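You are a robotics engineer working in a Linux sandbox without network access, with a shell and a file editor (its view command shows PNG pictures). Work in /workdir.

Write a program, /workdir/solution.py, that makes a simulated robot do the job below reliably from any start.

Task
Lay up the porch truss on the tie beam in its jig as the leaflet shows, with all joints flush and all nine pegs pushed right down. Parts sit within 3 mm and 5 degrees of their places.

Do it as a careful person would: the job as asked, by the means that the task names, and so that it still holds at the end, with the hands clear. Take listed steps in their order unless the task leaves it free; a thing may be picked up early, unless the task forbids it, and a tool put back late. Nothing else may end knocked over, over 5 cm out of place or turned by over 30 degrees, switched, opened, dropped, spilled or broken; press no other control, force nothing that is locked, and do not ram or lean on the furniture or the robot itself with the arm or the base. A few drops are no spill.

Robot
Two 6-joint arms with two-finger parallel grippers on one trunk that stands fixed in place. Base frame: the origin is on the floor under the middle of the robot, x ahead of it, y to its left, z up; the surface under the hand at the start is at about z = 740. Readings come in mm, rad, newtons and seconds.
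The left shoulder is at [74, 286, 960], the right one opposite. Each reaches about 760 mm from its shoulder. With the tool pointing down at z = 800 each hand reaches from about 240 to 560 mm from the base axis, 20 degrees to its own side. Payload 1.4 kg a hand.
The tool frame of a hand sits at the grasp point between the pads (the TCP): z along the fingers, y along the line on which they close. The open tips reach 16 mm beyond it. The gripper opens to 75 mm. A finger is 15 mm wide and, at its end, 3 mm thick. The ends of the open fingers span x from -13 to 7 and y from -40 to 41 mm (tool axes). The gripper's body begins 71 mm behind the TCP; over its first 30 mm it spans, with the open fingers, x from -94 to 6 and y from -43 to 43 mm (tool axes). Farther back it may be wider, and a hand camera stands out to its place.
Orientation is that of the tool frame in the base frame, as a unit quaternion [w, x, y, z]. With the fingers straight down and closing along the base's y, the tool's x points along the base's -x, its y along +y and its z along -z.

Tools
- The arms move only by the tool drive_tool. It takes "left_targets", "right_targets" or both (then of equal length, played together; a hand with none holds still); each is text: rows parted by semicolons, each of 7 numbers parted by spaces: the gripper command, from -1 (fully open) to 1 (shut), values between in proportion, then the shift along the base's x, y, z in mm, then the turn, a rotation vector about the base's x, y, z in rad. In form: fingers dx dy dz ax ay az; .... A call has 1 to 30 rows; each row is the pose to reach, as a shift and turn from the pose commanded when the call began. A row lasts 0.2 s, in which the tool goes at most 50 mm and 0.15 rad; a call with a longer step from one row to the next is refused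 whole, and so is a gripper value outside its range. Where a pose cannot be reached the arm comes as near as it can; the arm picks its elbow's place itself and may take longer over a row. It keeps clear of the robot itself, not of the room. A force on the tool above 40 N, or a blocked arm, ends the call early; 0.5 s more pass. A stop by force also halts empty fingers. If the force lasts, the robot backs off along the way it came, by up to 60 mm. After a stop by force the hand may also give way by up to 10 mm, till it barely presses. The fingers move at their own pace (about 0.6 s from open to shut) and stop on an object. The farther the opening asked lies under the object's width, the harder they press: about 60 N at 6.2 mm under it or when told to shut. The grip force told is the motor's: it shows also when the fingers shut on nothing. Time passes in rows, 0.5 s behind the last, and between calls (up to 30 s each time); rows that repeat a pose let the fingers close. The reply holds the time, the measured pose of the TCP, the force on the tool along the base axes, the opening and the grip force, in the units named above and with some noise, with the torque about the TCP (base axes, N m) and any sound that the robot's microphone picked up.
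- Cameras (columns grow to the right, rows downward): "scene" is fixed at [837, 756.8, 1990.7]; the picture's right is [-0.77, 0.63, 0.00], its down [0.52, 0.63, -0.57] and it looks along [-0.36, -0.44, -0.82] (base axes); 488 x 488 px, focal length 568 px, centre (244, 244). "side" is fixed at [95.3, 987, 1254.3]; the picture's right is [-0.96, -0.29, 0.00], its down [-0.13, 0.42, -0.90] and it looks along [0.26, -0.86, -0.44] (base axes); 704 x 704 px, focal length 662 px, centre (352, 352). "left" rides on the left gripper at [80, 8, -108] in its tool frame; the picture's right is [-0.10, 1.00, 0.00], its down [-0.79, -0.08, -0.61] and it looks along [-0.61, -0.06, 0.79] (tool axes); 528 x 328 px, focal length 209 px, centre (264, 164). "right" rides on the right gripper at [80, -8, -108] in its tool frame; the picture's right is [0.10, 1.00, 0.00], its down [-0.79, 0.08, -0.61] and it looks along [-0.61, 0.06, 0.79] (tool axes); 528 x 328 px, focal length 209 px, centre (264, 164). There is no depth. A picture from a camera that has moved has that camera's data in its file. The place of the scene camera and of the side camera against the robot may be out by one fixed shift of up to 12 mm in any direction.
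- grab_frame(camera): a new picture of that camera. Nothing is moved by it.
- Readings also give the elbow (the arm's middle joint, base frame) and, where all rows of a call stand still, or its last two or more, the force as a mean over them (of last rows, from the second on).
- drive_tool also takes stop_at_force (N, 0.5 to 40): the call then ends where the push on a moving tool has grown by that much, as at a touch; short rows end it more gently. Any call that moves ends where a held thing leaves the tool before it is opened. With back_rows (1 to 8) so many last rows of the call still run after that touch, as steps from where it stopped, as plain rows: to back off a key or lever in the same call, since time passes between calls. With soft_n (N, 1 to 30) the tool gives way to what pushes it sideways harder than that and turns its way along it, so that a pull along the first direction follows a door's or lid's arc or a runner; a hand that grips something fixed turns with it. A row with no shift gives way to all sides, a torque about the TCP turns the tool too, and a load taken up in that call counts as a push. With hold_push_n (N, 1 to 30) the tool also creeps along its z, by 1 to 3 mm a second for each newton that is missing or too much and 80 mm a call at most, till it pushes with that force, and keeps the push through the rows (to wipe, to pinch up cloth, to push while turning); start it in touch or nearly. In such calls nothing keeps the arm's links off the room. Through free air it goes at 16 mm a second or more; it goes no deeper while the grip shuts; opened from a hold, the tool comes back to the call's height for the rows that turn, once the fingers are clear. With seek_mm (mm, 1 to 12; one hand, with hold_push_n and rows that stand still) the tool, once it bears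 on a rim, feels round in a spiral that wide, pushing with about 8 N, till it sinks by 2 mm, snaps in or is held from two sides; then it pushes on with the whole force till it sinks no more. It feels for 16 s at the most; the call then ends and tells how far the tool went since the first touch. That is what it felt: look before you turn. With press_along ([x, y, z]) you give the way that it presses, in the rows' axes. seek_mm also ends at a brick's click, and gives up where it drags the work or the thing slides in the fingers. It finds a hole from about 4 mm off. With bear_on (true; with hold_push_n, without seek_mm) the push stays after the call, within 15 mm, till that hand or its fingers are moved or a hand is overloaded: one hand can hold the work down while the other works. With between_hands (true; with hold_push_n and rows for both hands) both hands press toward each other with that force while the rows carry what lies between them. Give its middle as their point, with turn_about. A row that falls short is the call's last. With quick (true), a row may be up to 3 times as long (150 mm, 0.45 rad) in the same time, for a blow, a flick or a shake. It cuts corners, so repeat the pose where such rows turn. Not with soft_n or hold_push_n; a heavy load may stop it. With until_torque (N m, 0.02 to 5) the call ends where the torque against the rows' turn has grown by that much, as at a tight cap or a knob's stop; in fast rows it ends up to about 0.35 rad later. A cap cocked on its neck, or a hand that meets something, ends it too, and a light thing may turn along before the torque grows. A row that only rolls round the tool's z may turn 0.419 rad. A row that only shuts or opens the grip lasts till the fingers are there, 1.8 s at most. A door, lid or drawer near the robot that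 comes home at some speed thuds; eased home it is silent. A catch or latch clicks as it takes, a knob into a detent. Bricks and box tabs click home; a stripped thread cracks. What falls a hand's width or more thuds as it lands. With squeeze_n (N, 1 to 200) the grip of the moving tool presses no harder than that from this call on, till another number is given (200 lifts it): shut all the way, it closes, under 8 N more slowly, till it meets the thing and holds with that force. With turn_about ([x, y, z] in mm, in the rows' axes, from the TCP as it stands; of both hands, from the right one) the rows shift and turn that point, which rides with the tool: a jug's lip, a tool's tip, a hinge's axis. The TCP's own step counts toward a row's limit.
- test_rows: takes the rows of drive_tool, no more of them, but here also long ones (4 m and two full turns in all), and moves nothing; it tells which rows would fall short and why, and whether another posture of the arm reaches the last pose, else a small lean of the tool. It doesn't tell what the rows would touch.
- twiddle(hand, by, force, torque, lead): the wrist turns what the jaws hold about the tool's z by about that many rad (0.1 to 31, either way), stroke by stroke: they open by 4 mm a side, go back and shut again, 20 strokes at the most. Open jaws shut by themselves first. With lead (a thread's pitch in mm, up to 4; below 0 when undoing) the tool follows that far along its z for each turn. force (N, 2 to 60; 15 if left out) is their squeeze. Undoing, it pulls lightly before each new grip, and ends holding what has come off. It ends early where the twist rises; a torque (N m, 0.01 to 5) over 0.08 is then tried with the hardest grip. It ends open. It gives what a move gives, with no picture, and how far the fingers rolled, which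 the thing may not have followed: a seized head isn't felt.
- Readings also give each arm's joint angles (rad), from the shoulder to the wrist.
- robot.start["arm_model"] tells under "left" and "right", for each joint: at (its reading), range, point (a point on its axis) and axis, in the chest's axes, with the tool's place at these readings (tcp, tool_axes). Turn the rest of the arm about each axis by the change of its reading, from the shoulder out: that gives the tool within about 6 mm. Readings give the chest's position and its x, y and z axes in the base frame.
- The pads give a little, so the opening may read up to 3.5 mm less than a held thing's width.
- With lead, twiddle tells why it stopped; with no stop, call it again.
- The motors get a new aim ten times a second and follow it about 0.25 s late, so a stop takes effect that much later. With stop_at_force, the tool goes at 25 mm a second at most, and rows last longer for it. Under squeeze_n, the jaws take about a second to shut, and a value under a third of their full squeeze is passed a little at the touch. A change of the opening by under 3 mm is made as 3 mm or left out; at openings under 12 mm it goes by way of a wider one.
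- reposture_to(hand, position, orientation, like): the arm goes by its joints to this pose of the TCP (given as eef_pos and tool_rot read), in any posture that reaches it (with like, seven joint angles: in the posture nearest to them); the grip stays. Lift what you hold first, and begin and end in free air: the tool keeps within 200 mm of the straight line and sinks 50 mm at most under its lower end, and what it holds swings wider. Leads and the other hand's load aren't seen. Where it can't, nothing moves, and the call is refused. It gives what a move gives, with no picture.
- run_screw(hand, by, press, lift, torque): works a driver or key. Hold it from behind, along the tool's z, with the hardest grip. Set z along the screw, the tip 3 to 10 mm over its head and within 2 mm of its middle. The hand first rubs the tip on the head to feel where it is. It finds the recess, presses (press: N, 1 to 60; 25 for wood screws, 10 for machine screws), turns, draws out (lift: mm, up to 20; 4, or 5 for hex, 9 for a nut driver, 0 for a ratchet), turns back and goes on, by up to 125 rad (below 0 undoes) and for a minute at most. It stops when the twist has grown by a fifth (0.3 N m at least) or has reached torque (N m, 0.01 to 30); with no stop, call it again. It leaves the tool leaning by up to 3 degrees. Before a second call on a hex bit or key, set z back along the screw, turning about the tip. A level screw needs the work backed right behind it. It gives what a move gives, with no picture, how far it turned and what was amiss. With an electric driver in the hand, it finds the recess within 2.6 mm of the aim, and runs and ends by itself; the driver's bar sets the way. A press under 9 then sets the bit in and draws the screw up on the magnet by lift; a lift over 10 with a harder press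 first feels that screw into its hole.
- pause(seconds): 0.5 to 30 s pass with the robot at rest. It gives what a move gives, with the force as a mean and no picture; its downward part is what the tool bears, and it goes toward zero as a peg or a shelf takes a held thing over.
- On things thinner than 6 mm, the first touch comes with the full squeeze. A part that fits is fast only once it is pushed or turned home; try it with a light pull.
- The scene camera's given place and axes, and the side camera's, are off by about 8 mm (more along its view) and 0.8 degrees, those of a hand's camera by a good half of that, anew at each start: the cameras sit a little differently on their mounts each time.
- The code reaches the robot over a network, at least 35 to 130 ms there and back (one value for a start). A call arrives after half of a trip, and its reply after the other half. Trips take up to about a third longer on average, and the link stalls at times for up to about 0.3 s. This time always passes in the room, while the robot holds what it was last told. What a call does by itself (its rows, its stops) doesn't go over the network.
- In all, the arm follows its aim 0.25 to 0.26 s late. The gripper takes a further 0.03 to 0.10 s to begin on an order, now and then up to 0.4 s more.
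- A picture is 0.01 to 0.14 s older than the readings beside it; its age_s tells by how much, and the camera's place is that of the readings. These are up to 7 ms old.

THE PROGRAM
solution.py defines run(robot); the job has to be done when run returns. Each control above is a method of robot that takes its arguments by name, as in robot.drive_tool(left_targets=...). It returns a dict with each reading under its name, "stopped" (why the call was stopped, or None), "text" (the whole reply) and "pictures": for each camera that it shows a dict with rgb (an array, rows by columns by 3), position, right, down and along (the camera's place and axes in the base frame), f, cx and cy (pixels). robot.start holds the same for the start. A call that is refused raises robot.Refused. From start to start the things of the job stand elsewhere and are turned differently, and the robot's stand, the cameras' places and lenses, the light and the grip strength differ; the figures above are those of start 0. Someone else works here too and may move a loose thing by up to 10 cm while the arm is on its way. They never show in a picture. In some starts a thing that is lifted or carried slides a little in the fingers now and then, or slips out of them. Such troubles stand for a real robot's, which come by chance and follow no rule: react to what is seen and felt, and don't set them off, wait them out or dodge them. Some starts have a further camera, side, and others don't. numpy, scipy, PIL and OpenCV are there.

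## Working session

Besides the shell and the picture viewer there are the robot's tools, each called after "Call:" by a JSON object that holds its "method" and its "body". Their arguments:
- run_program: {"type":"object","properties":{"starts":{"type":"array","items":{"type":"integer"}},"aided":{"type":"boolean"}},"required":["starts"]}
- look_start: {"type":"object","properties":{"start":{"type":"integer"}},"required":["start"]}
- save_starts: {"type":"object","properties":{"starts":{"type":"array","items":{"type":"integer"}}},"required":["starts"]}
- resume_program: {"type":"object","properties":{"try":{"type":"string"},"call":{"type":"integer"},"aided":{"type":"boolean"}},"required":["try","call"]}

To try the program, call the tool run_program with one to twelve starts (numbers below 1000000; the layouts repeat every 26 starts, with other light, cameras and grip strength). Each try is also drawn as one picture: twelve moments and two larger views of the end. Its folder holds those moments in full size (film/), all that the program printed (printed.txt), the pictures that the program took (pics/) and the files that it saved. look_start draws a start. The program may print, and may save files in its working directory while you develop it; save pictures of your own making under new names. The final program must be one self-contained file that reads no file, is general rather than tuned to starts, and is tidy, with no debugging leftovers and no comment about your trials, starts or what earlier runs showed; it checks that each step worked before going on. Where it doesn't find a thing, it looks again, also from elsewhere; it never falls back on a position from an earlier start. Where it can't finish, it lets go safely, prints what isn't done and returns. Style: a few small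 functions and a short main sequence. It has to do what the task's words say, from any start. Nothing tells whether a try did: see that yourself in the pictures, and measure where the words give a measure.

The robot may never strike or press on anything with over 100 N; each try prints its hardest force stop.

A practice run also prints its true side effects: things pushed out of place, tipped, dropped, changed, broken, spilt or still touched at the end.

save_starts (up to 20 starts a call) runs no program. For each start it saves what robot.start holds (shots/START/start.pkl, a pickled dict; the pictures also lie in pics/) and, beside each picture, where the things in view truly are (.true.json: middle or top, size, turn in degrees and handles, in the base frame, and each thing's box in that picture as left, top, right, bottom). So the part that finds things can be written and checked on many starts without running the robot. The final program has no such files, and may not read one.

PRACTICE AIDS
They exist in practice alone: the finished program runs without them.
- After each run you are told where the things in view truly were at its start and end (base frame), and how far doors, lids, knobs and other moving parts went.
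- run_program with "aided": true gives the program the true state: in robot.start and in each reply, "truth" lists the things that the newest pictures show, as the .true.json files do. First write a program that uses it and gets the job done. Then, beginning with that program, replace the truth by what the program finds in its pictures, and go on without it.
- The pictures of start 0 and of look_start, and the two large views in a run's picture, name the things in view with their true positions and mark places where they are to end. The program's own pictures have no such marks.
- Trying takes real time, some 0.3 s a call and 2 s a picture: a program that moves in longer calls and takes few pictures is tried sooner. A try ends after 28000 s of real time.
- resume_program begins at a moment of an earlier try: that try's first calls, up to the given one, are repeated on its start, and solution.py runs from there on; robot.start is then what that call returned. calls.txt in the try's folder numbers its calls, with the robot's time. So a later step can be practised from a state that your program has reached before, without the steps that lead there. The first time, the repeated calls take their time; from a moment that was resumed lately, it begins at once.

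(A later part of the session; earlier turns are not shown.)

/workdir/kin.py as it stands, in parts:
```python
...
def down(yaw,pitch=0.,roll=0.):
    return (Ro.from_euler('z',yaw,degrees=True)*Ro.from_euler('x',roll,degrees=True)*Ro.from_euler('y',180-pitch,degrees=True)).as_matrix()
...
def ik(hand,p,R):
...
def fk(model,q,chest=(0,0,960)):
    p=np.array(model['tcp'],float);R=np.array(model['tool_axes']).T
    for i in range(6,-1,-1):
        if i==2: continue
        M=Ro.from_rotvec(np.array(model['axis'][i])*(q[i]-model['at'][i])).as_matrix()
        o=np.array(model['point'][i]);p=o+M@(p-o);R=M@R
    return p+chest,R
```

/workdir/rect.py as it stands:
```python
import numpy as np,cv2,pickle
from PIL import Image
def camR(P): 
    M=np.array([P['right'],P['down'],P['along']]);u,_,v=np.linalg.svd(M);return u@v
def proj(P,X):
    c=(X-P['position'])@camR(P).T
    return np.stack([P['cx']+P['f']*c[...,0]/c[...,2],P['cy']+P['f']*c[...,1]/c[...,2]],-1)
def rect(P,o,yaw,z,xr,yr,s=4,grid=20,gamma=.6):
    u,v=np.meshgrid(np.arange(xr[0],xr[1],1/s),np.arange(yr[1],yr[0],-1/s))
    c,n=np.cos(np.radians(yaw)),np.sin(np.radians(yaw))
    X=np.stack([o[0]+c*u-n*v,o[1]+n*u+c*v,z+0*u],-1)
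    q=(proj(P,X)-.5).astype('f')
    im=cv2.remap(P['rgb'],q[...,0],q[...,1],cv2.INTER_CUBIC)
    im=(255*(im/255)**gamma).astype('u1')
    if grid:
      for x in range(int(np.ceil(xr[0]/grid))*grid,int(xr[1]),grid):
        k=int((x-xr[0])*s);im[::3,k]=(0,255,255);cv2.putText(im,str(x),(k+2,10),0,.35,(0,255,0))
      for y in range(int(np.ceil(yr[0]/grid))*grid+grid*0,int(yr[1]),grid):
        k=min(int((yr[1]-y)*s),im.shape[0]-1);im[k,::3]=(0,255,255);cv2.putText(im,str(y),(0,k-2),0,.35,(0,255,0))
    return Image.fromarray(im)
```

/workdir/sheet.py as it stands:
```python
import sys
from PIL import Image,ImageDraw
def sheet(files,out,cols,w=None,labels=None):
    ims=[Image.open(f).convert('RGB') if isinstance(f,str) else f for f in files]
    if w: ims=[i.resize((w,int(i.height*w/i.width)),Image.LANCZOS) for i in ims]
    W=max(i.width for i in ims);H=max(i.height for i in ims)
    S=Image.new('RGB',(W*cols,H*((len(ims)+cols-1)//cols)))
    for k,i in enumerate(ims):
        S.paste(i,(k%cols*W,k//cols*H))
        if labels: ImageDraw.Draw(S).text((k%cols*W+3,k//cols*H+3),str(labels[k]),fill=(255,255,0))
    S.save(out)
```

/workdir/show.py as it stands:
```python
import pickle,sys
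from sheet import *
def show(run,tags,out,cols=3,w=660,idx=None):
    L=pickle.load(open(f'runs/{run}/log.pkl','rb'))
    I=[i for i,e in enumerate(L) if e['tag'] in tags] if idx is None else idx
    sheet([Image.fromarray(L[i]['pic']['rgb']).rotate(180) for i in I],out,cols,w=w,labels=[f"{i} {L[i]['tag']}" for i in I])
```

View /workdir/v/a.png

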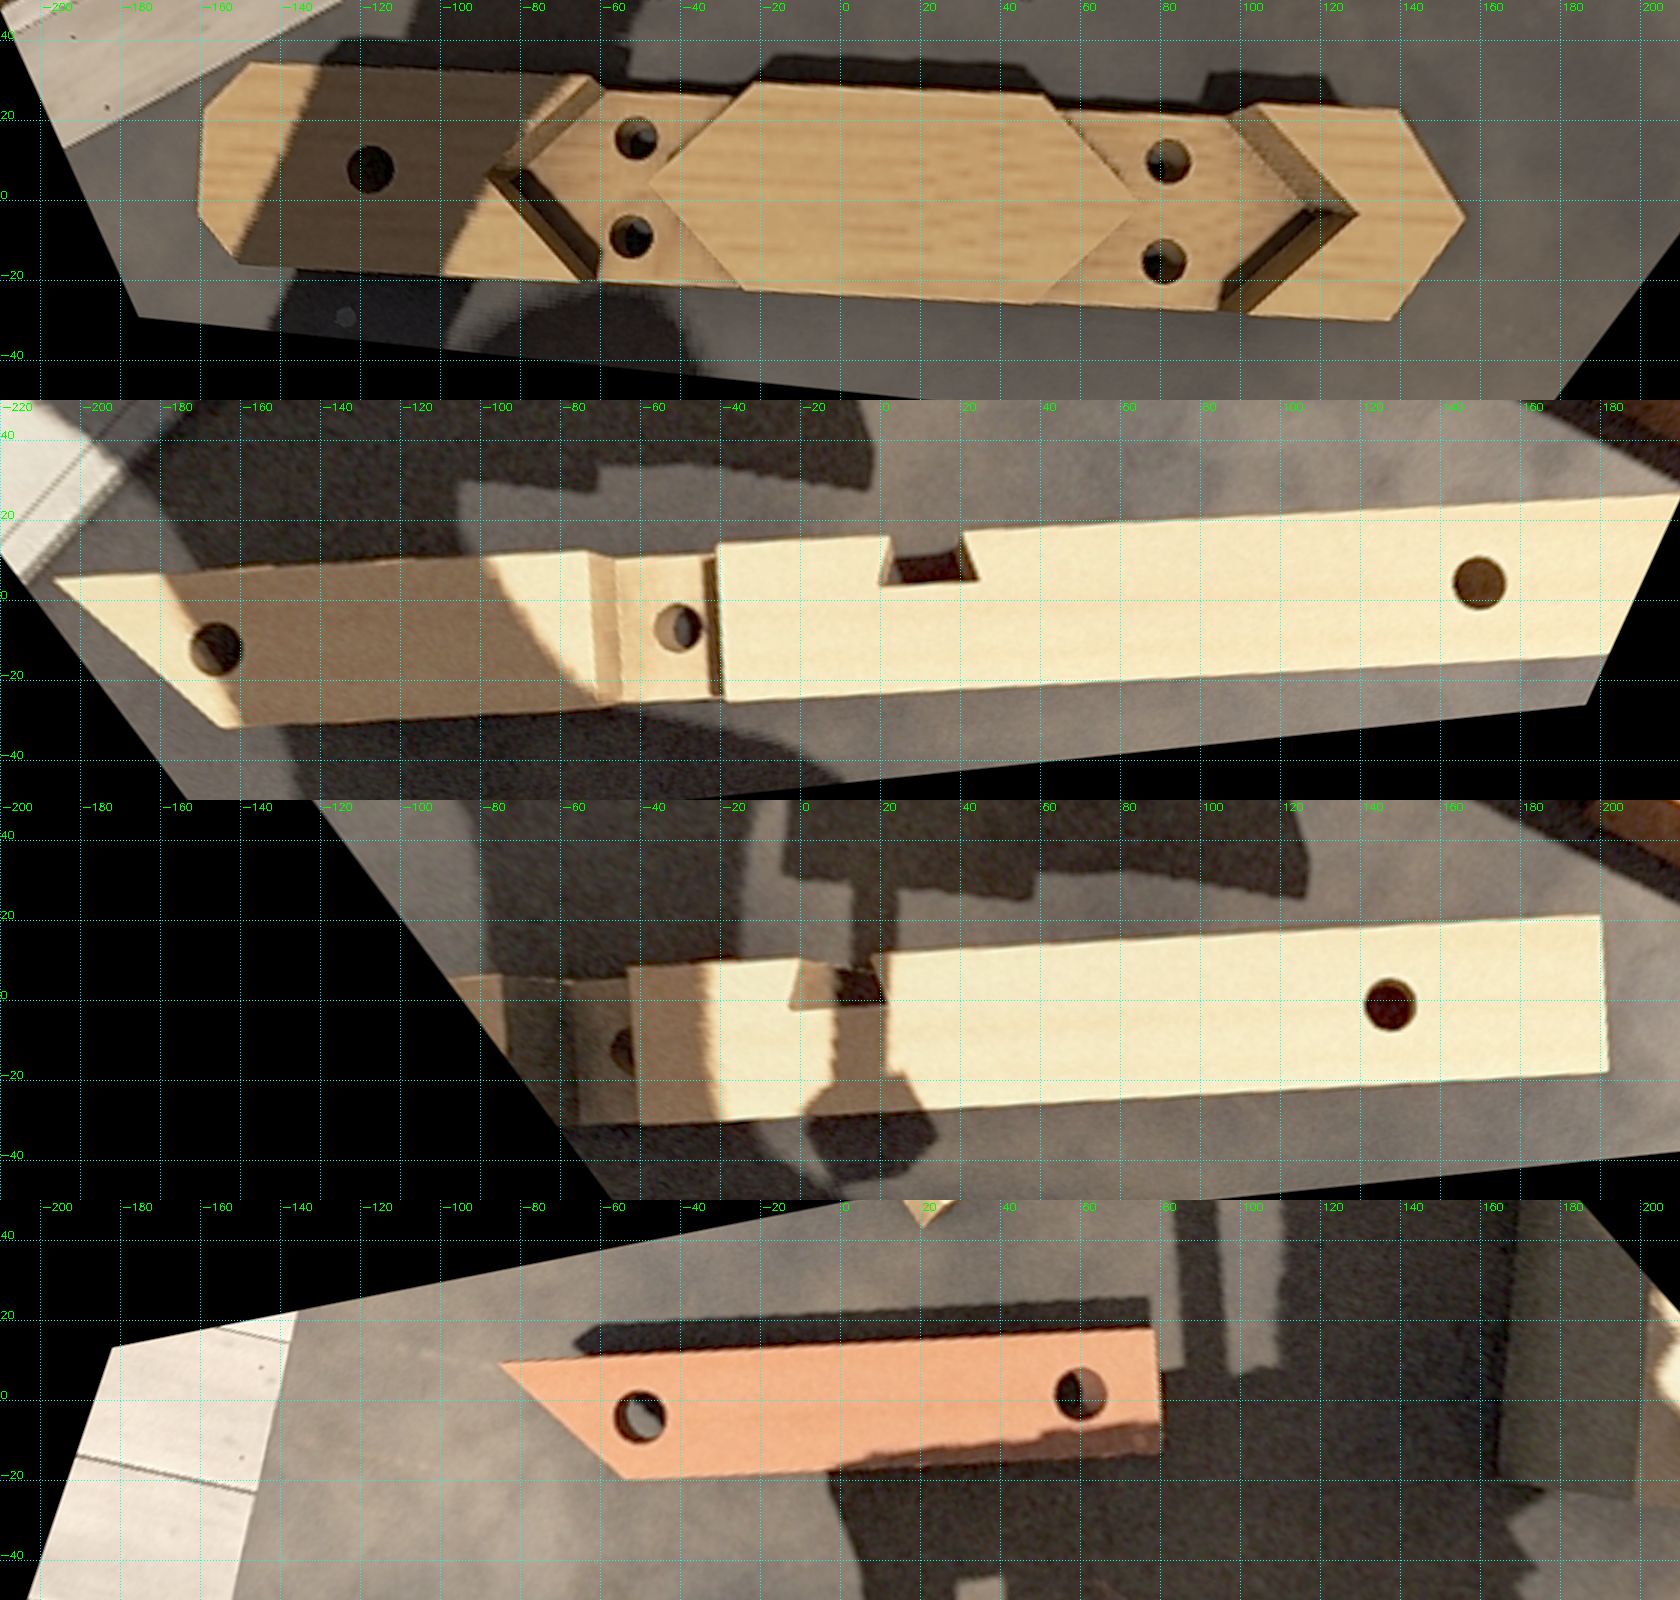

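View /workdir/v/b.png

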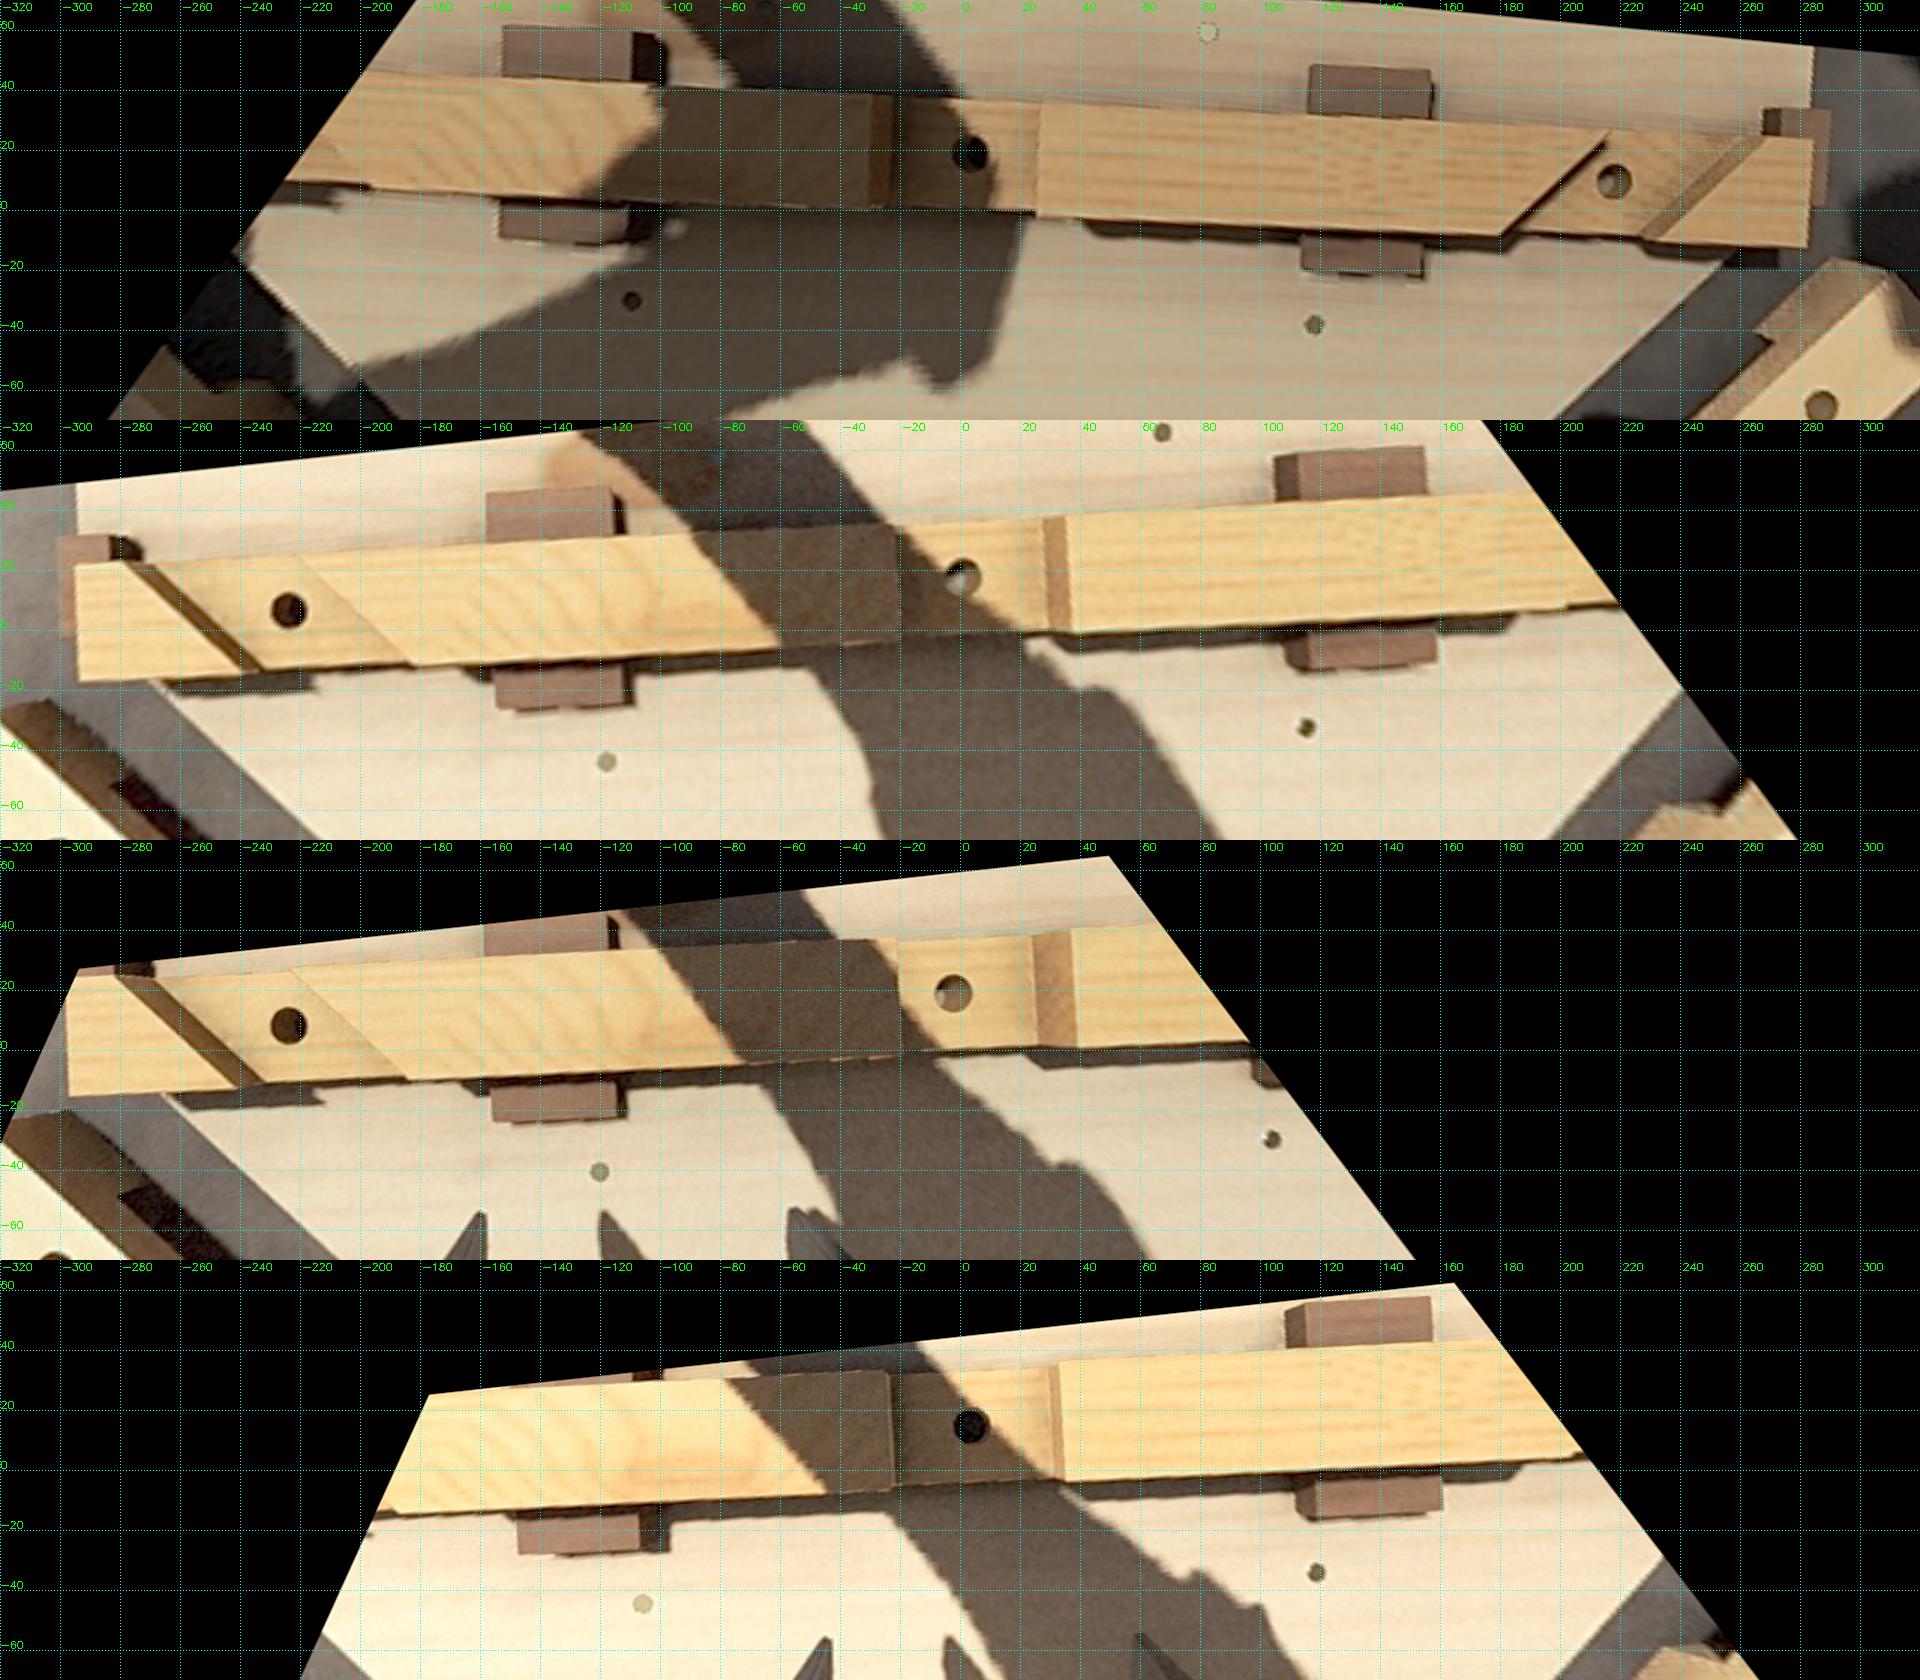

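```bash
cd /workdir
python3 -c "
from rect import *
from sheet import *
L=pickle.load(open('runs/005_start1/log.pkl','rb'))
P=lambda i:L[i]['pic']
S=pickle.load(open('shots/4/start.pkl','rb'))
ims=[rect(S['pictures']['scene'],(335,-110),90,746,(-330,330),(-330,120),s=1.5,grid=50),rect(P(53),(281,-60),90,746,(-330,330),(-330,120),s=1.5,grid=50)]
sheet(ims,'v/a.png',2)
ims=[rect(P(i),(434,254),-59,770,(-40,40),(-40,40),s=6,grid=10) for i in (15,16,17,18)]
sheet(ims,'v/b.png',4)
sheet(['v/a.png','v/b.png'],'v/a.png',1)
"
```

```text
(no output)
```

View /workdir/v/a.png

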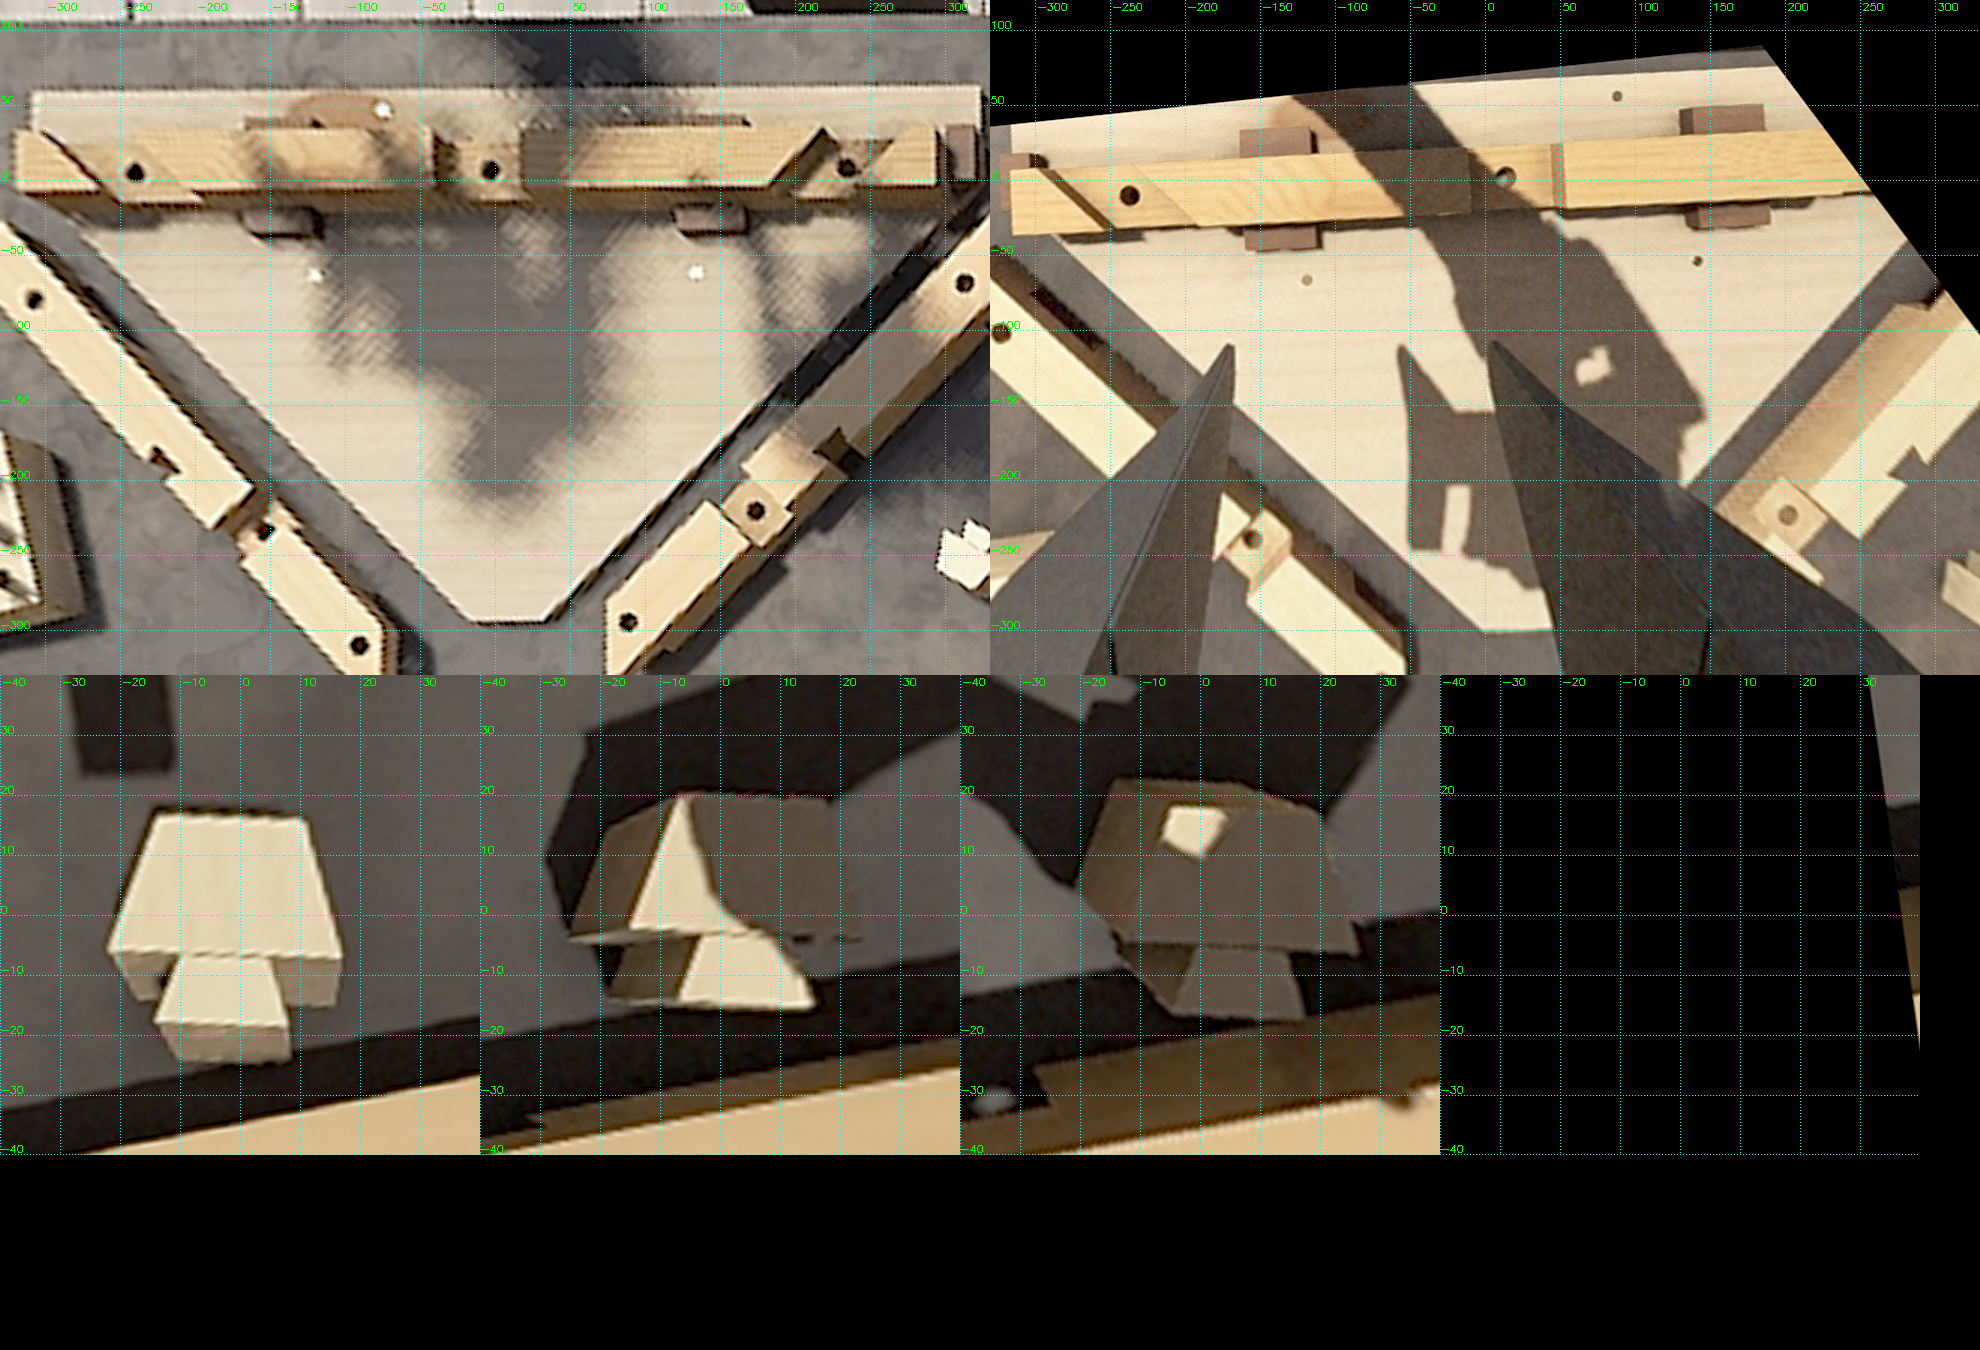

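```bash
cd /workdir; cat > geo.py <<'E'
"""dev: parametric geometry"""
import numpy as np, cv2
from scipy.spatial.transform import Rotation as Ro
Q=2**.5
G0=dict(S=230,wr=19,wp=27,ws=15,wt=19,X0=52,Lt=290,c_tp=.5,c_tr=.5,c_ps=.5,c_pr=.5,c_rs=.5,c_pt=.5,c_rt=.5,c_rp=.5,c_sp=.5,c_sr=.5,gap_r=.5,gap_s=.5,end_s=0,
 p0=-44,p1=286,pch=12,psh=18,tail=-52,dv=133,dm=9,di=12,dd=12,hy=13.5,hr=6.5,H=30,Hm=15,
 cb=21,ct=13,cd=25,cm=8.5,ci=11.5,cl=12,
 bx0=-57,by=312,bx1=-5,bx2=293,by2=25,bt=6,sy0=125,sy1=170,sx=34,sh=12,ey=305,ex=19,eh=12,sg=.5,eg=.5,
 hb=54,hh=30,pr=6,pt=63,pp=36)
def rs(g,s,n):
    return ((s+n)/Q,g['S']+(n-s)/Q)
def mirror(P): return [([(x,-y) for x,y in p[::-1]],a,b) for p,a,b in P]
def shapes(g):
    globals().update({'_'+k:v for k,v in g.items()})
    H,M=_H,_Hm;S=_S
    hr=(_wr+_c_tr)*Q
    up=[([(-_wt,_wp+_c_tp),(_wt,_wp+_c_tp),(_wt,S-hr-_wt),(-_wt,S-hr+_wt)],M,H),([(-_wt,S+hr+_wt),(_wt,S+hr-_wt),(_wt,_Lt),(-_wt,_Lt)],M,H)]
    box=lambda x0,x1,y0,y1:[(x0,y0),(x1,y0),(x1,y1),(x0,y1)]
    up+=[(box(_wt+_sg,_sx,_sy0,_sy1),0,_sh),(box(-_sx,-_wt-_sg,_sy0,_sy1),0,_sh),(box(-_ex,_ex,_Lt+_eg,_ey),0,_eh)]
    tie=up+mirror(up)+[(box(-_wt,_wt,-_Lt,_Lt),0,M),([(_bx0,-_by),(_bx1,-_by),(_bx2,-_by2),(_bx2,_by2),(_bx1,_by),(_bx0,_by)],-_bt,0)]
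    out={'jig':(tie,[(0,0,M),(0,S,M),(0,-S,M)])}
    hs=(_ws+_c_ps)*Q;hr=(_wr+_c_pr)*Q;w=_wp
    sym=lambda L:[(x,-y) for x,y in L]+[(x,y) for x,y in L[::-1] if y!=0]
    foot=[(_p0,w-_pch),(_p0+_pch,w)];head=[(_p1-_psh,w),(_p1,0)]
    post=[(sym(foot+[(_X0-hs+w,w),(_X0-hs,0)]),M,H),(sym([(_X0+hs,0),(_X0+hs+w,w),(S-hr-w,w),(S-hr,0)]),M,H),(sym([(S+hr,0),(S+hr-w,w)]+head),M,H),
          (sym(foot+[(-_wt-_c_pt,w)]),0,M),(sym([(_wt+_c_pt,w)]+head),0,M)]
    out['post']=(post,[(0,0,H)]+[(x,y*_hy,M) for x in(_X0+_hy,S-_hy) for y in(1,-1)])
    hr=_wr*Q;sn=(S+_X0)/Q;r=lambda s,n:rs(g,s,n);w=_wr
    sock=[r(_dv-_dm,w),r(_dv-_di,w-_dd),r(_dv+_di,w-_dd),r(_dv+_dm,w)][::-1]
    a=_wt+_c_rt;b=_wp+_c_rp
    raf=[([r(_tail,w),r(_tail,-w),r(sn-_ws-_c_rs,-w),r(sn-_ws-_c_rs,w)]+sock,M,H),
         ([r(sn+_ws+_c_rs,w),r(sn+_ws+_c_rs,-w),(S-hr-_gap_r,_gap_r),(S+hr-_gap_r,_gap_r)],M,H),
         ([r(_tail,w),r(_tail,-w),(-a,S-hr+a),(-a,S+hr+a)],0,M),
         ([(a,S+hr-a),(a,S-hr-a),(S-hr-b,b),(S+hr-b,b)]+sock,0,M)]
    mid=((S+_X0)/2,(S-_X0)/2)
    hl=[(0,S,H),(S-_hy,_hy,H),(*mid,M)]
    out['rafterL']=(raf,hl);out['rafterR']=(mirror(raf),[(x,-y,z) for x,y,z in hl])
    hs=_ws*Q;b=_wp+_c_sp
    st=[([(_X0-hs+_gap_s,_gap_s),(_X0+hs+_gap_s,_gap_s),r(sn+_ws,w+_end_s),r(sn-_ws,w+_end_s)],M,H),
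        ([(_X0-hs+b,b),(_X0+hs+b,b),r(sn+_ws,-w-_c_sr),r(sn-_ws,-w-_c_sr)],0,M)]
    hl=[(_X0+_hy,_hy,H),(*mid,H)]
    out['strutL']=(st,hl);out['strutR']=(mirror(st),[(x,-y,z) for x,y,z in hl])
    out['cleat']=([([(-_ci,-_cl),(_ci,-_cl),(_cm,0),(_cb,0),(_ct,_cd),(-_ct,_cd),(-_cb,0),(-_cm,0)],0,H)],[])
    out['block']=([(box(-_hb,_hb,-_hb,_hb),0,_hh)],[(i*_pp,j*_pp,_pt,_pr) for i in(-1,0,1) for j in(-1,0,1)])
    return out
def segments(sh,g):
    pr,holes=sh;E=[]
    for p,a,b in pr:
        for u,v in zip(p,p[1:]+p[:1]): E+=[[(*u,b),(*v,b)],[(*u,a),(*v,a)],[(*u,a),(*u,b)]]
    for h in holes:
        r=h[3] if len(h)>3 else g['hr']
        for t in np.arange(16)*np.pi/8:
            c=np.array([h[0]+r*np.cos(t),h[1]+r*np.sin(t),h[2]]);d=np.array([-np.sin(t),np.cos(t),0])*.5
            E.append([c-d,c+d])
    return np.array(E,float)
class Solid:
    RES=.25
    def __init__(s,sh,g,step=2.5):
        pr,holes=sh;s.pr=pr;s.holes=holes
        allp=np.concatenate([p for p,_,_ in pr]);s.o=allp.min(0)-3;n=((allp.max(0)+3-s.o)/s.RES).astype(int)
        s.zs=np.array(sorted({z for _,a,b in pr for z in(a,b)}));s.occ=np.zeros((len(s.zs)+1,n[1],n[0]),'u1')
        for k,z in enumerate((s.zs[1:]+s.zs[:-1])/2):
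            for p,a,b in pr:
                if a<z<b: cv2.fillPoly(s.occ[k+1],[np.round(((np.array(p)-s.o)/s.RES-.5)*16).astype('i')],1,shift=4)
        E=segments(sh,g);L=np.linalg.norm(E[:,1]-E[:,0],axis=1);n=np.maximum(1,(L/step).astype(int))
        s.ei=np.repeat(np.arange(len(E)),n);s.et=np.concatenate([(np.arange(k)+.5)/k for k in n])
        P,T=s.points(E)
        a=np.cross(T,[0,0,1.]);vert=np.abs(T[:,2])>.9
        q=np.array([s.inside(P+.8*(i*a+[0,0,j])) for i,j in((1,1),(-1,1),(-1,-1),(1,-1))]).sum(0)
        ring=np.array([s.inside(P+1.5*np.array([np.cos(t),np.sin(t),0])) for t in np.arange(24)*np.pi/12]).sum(0)
        hole=s.ei>=len(E)-16*len(holes)
        keep=hole|np.where(vert,(abs(ring-12)>1)&(ring<22),q%2==1)
        s.ei,s.et,s.hole=s.ei[keep],s.et[keep],hole[keep];s.P,s.T=s.points(E)
        s.c=np.r_[(allp.min(0)+allp.max(0))/2,15]
    def points(s,E):
        d=E[s.ei,1]-E[s.ei,0]
        return E[s.ei,0]+d*s.et[:,None],d/np.linalg.norm(d,axis=1)[:,None]
    def inside(s,P):
        ij=np.clip(((P[...,:2]-s.o)/s.RES).astype(int),0,np.array(s.occ.shape[:0:-1])-1)
        return s.occ[np.searchsorted(s.zs,P[...,2]),ij[...,1],ij[...,0]]>0
    def hides(s,P,C):
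        d=C-P;d/=np.maximum(d[:,2:],1e-3)
        h=np.array([1.,2,3.5,5,7,9.5,12,14.5,18,22,26,29.5,35])
        return s.inside(P[:,None]+d[:,None]*h[:,None]).any(1)
def T4(R=np.eye(3),p=(0,0,0)):
    M=np.eye(4);M[:3,:3]=R;M[:3,3]=p;return M
def rz(a): return Ro.from_euler('z',a,degrees=True).as_matrix()
def app(M,P): return P@M[:3,:3].T+M[:3,3]
inv=np.linalg.inv
def campose(P):
    u,_,v=np.linalg.svd(np.array([P['right'],P['down'],P['along']]).T);return T4(u@v,P['position'])
def nudge(M,d,c):
    R=Ro.from_rotvec(d[3:]).as_matrix();return T4(R,c+d[:3]-R@c)@M
def diff(A,B,c):
    D=A@inv(B);return np.r_[app(D,c)-c,Ro.from_matrix(D[:3,:3]).as_rotvec()]
def project(P,C,X):
    c=(X-C[:3,3])@C[:3,:3];z=np.maximum(c[...,2:],1e-3)
    return c[...,:2]/z*P['f']+[P['cx'],P['cy']]
def find_edges(img,uv,n,reach,thr=.05):
    off=np.arange(-np.ceil(reach)-1.5,np.ceil(reach)+1.6,.5);t=n[:,::-1]*[1,-1]
    prof=0
    for k in(-1,0,1):
        q=((uv+k*t-.5)[:,None]+off[:,None]*n[:,None]).astype('f')
        prof=prof+cv2.remap(img,q[...,0],q[...,1],cv2.INTER_LINEAR,borderMode=cv2.BORDER_REPLICATE)/3
    g=np.linalg.norm(prof[:,2:]-prof[:,:-2],axis=2)
    con=g/(np.linalg.norm(prof[:,2:]+prof[:,:-2],axis=2)/2+25)
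    a,b,c=g[:,:-2],g[:,1:-1],g[:,2:];con=con[:,1:-1]
    pos=off[2:-2]+.25*(a-c)/np.minimum(a-2*b+c,-1e-6)
    val=np.where((b>=a)&(b>c)&(con>thr),con/(con+.15),0)
    k=np.argmax(val*np.exp(-.5*(pos/(.6*reach))**2),1);i=np.arange(len(k))
    return pos[i,k],val[i,k]
E
cat > mask.py <<'E'
import numpy as np,pickle
from PIL import Image
from sheet import *
ims=[]
for run in ['005_start1','005_start10']:
  L=pickle.load(open(f'runs/{run}/log.pkl','rb'))
  for h in ['left','right']:
    a=np.array([e['pic']['rgb'] for e in L if e['hand']==h]).astype('f')
    m=np.percentile(a,85,axis=0)
    ims.append(Image.fromarray((255*(m/255)**.6).astype('u1')))
sheet(ims,'v/a.png',2,w=1056)
E
python3 mask.py
```

```text
(no output)
```

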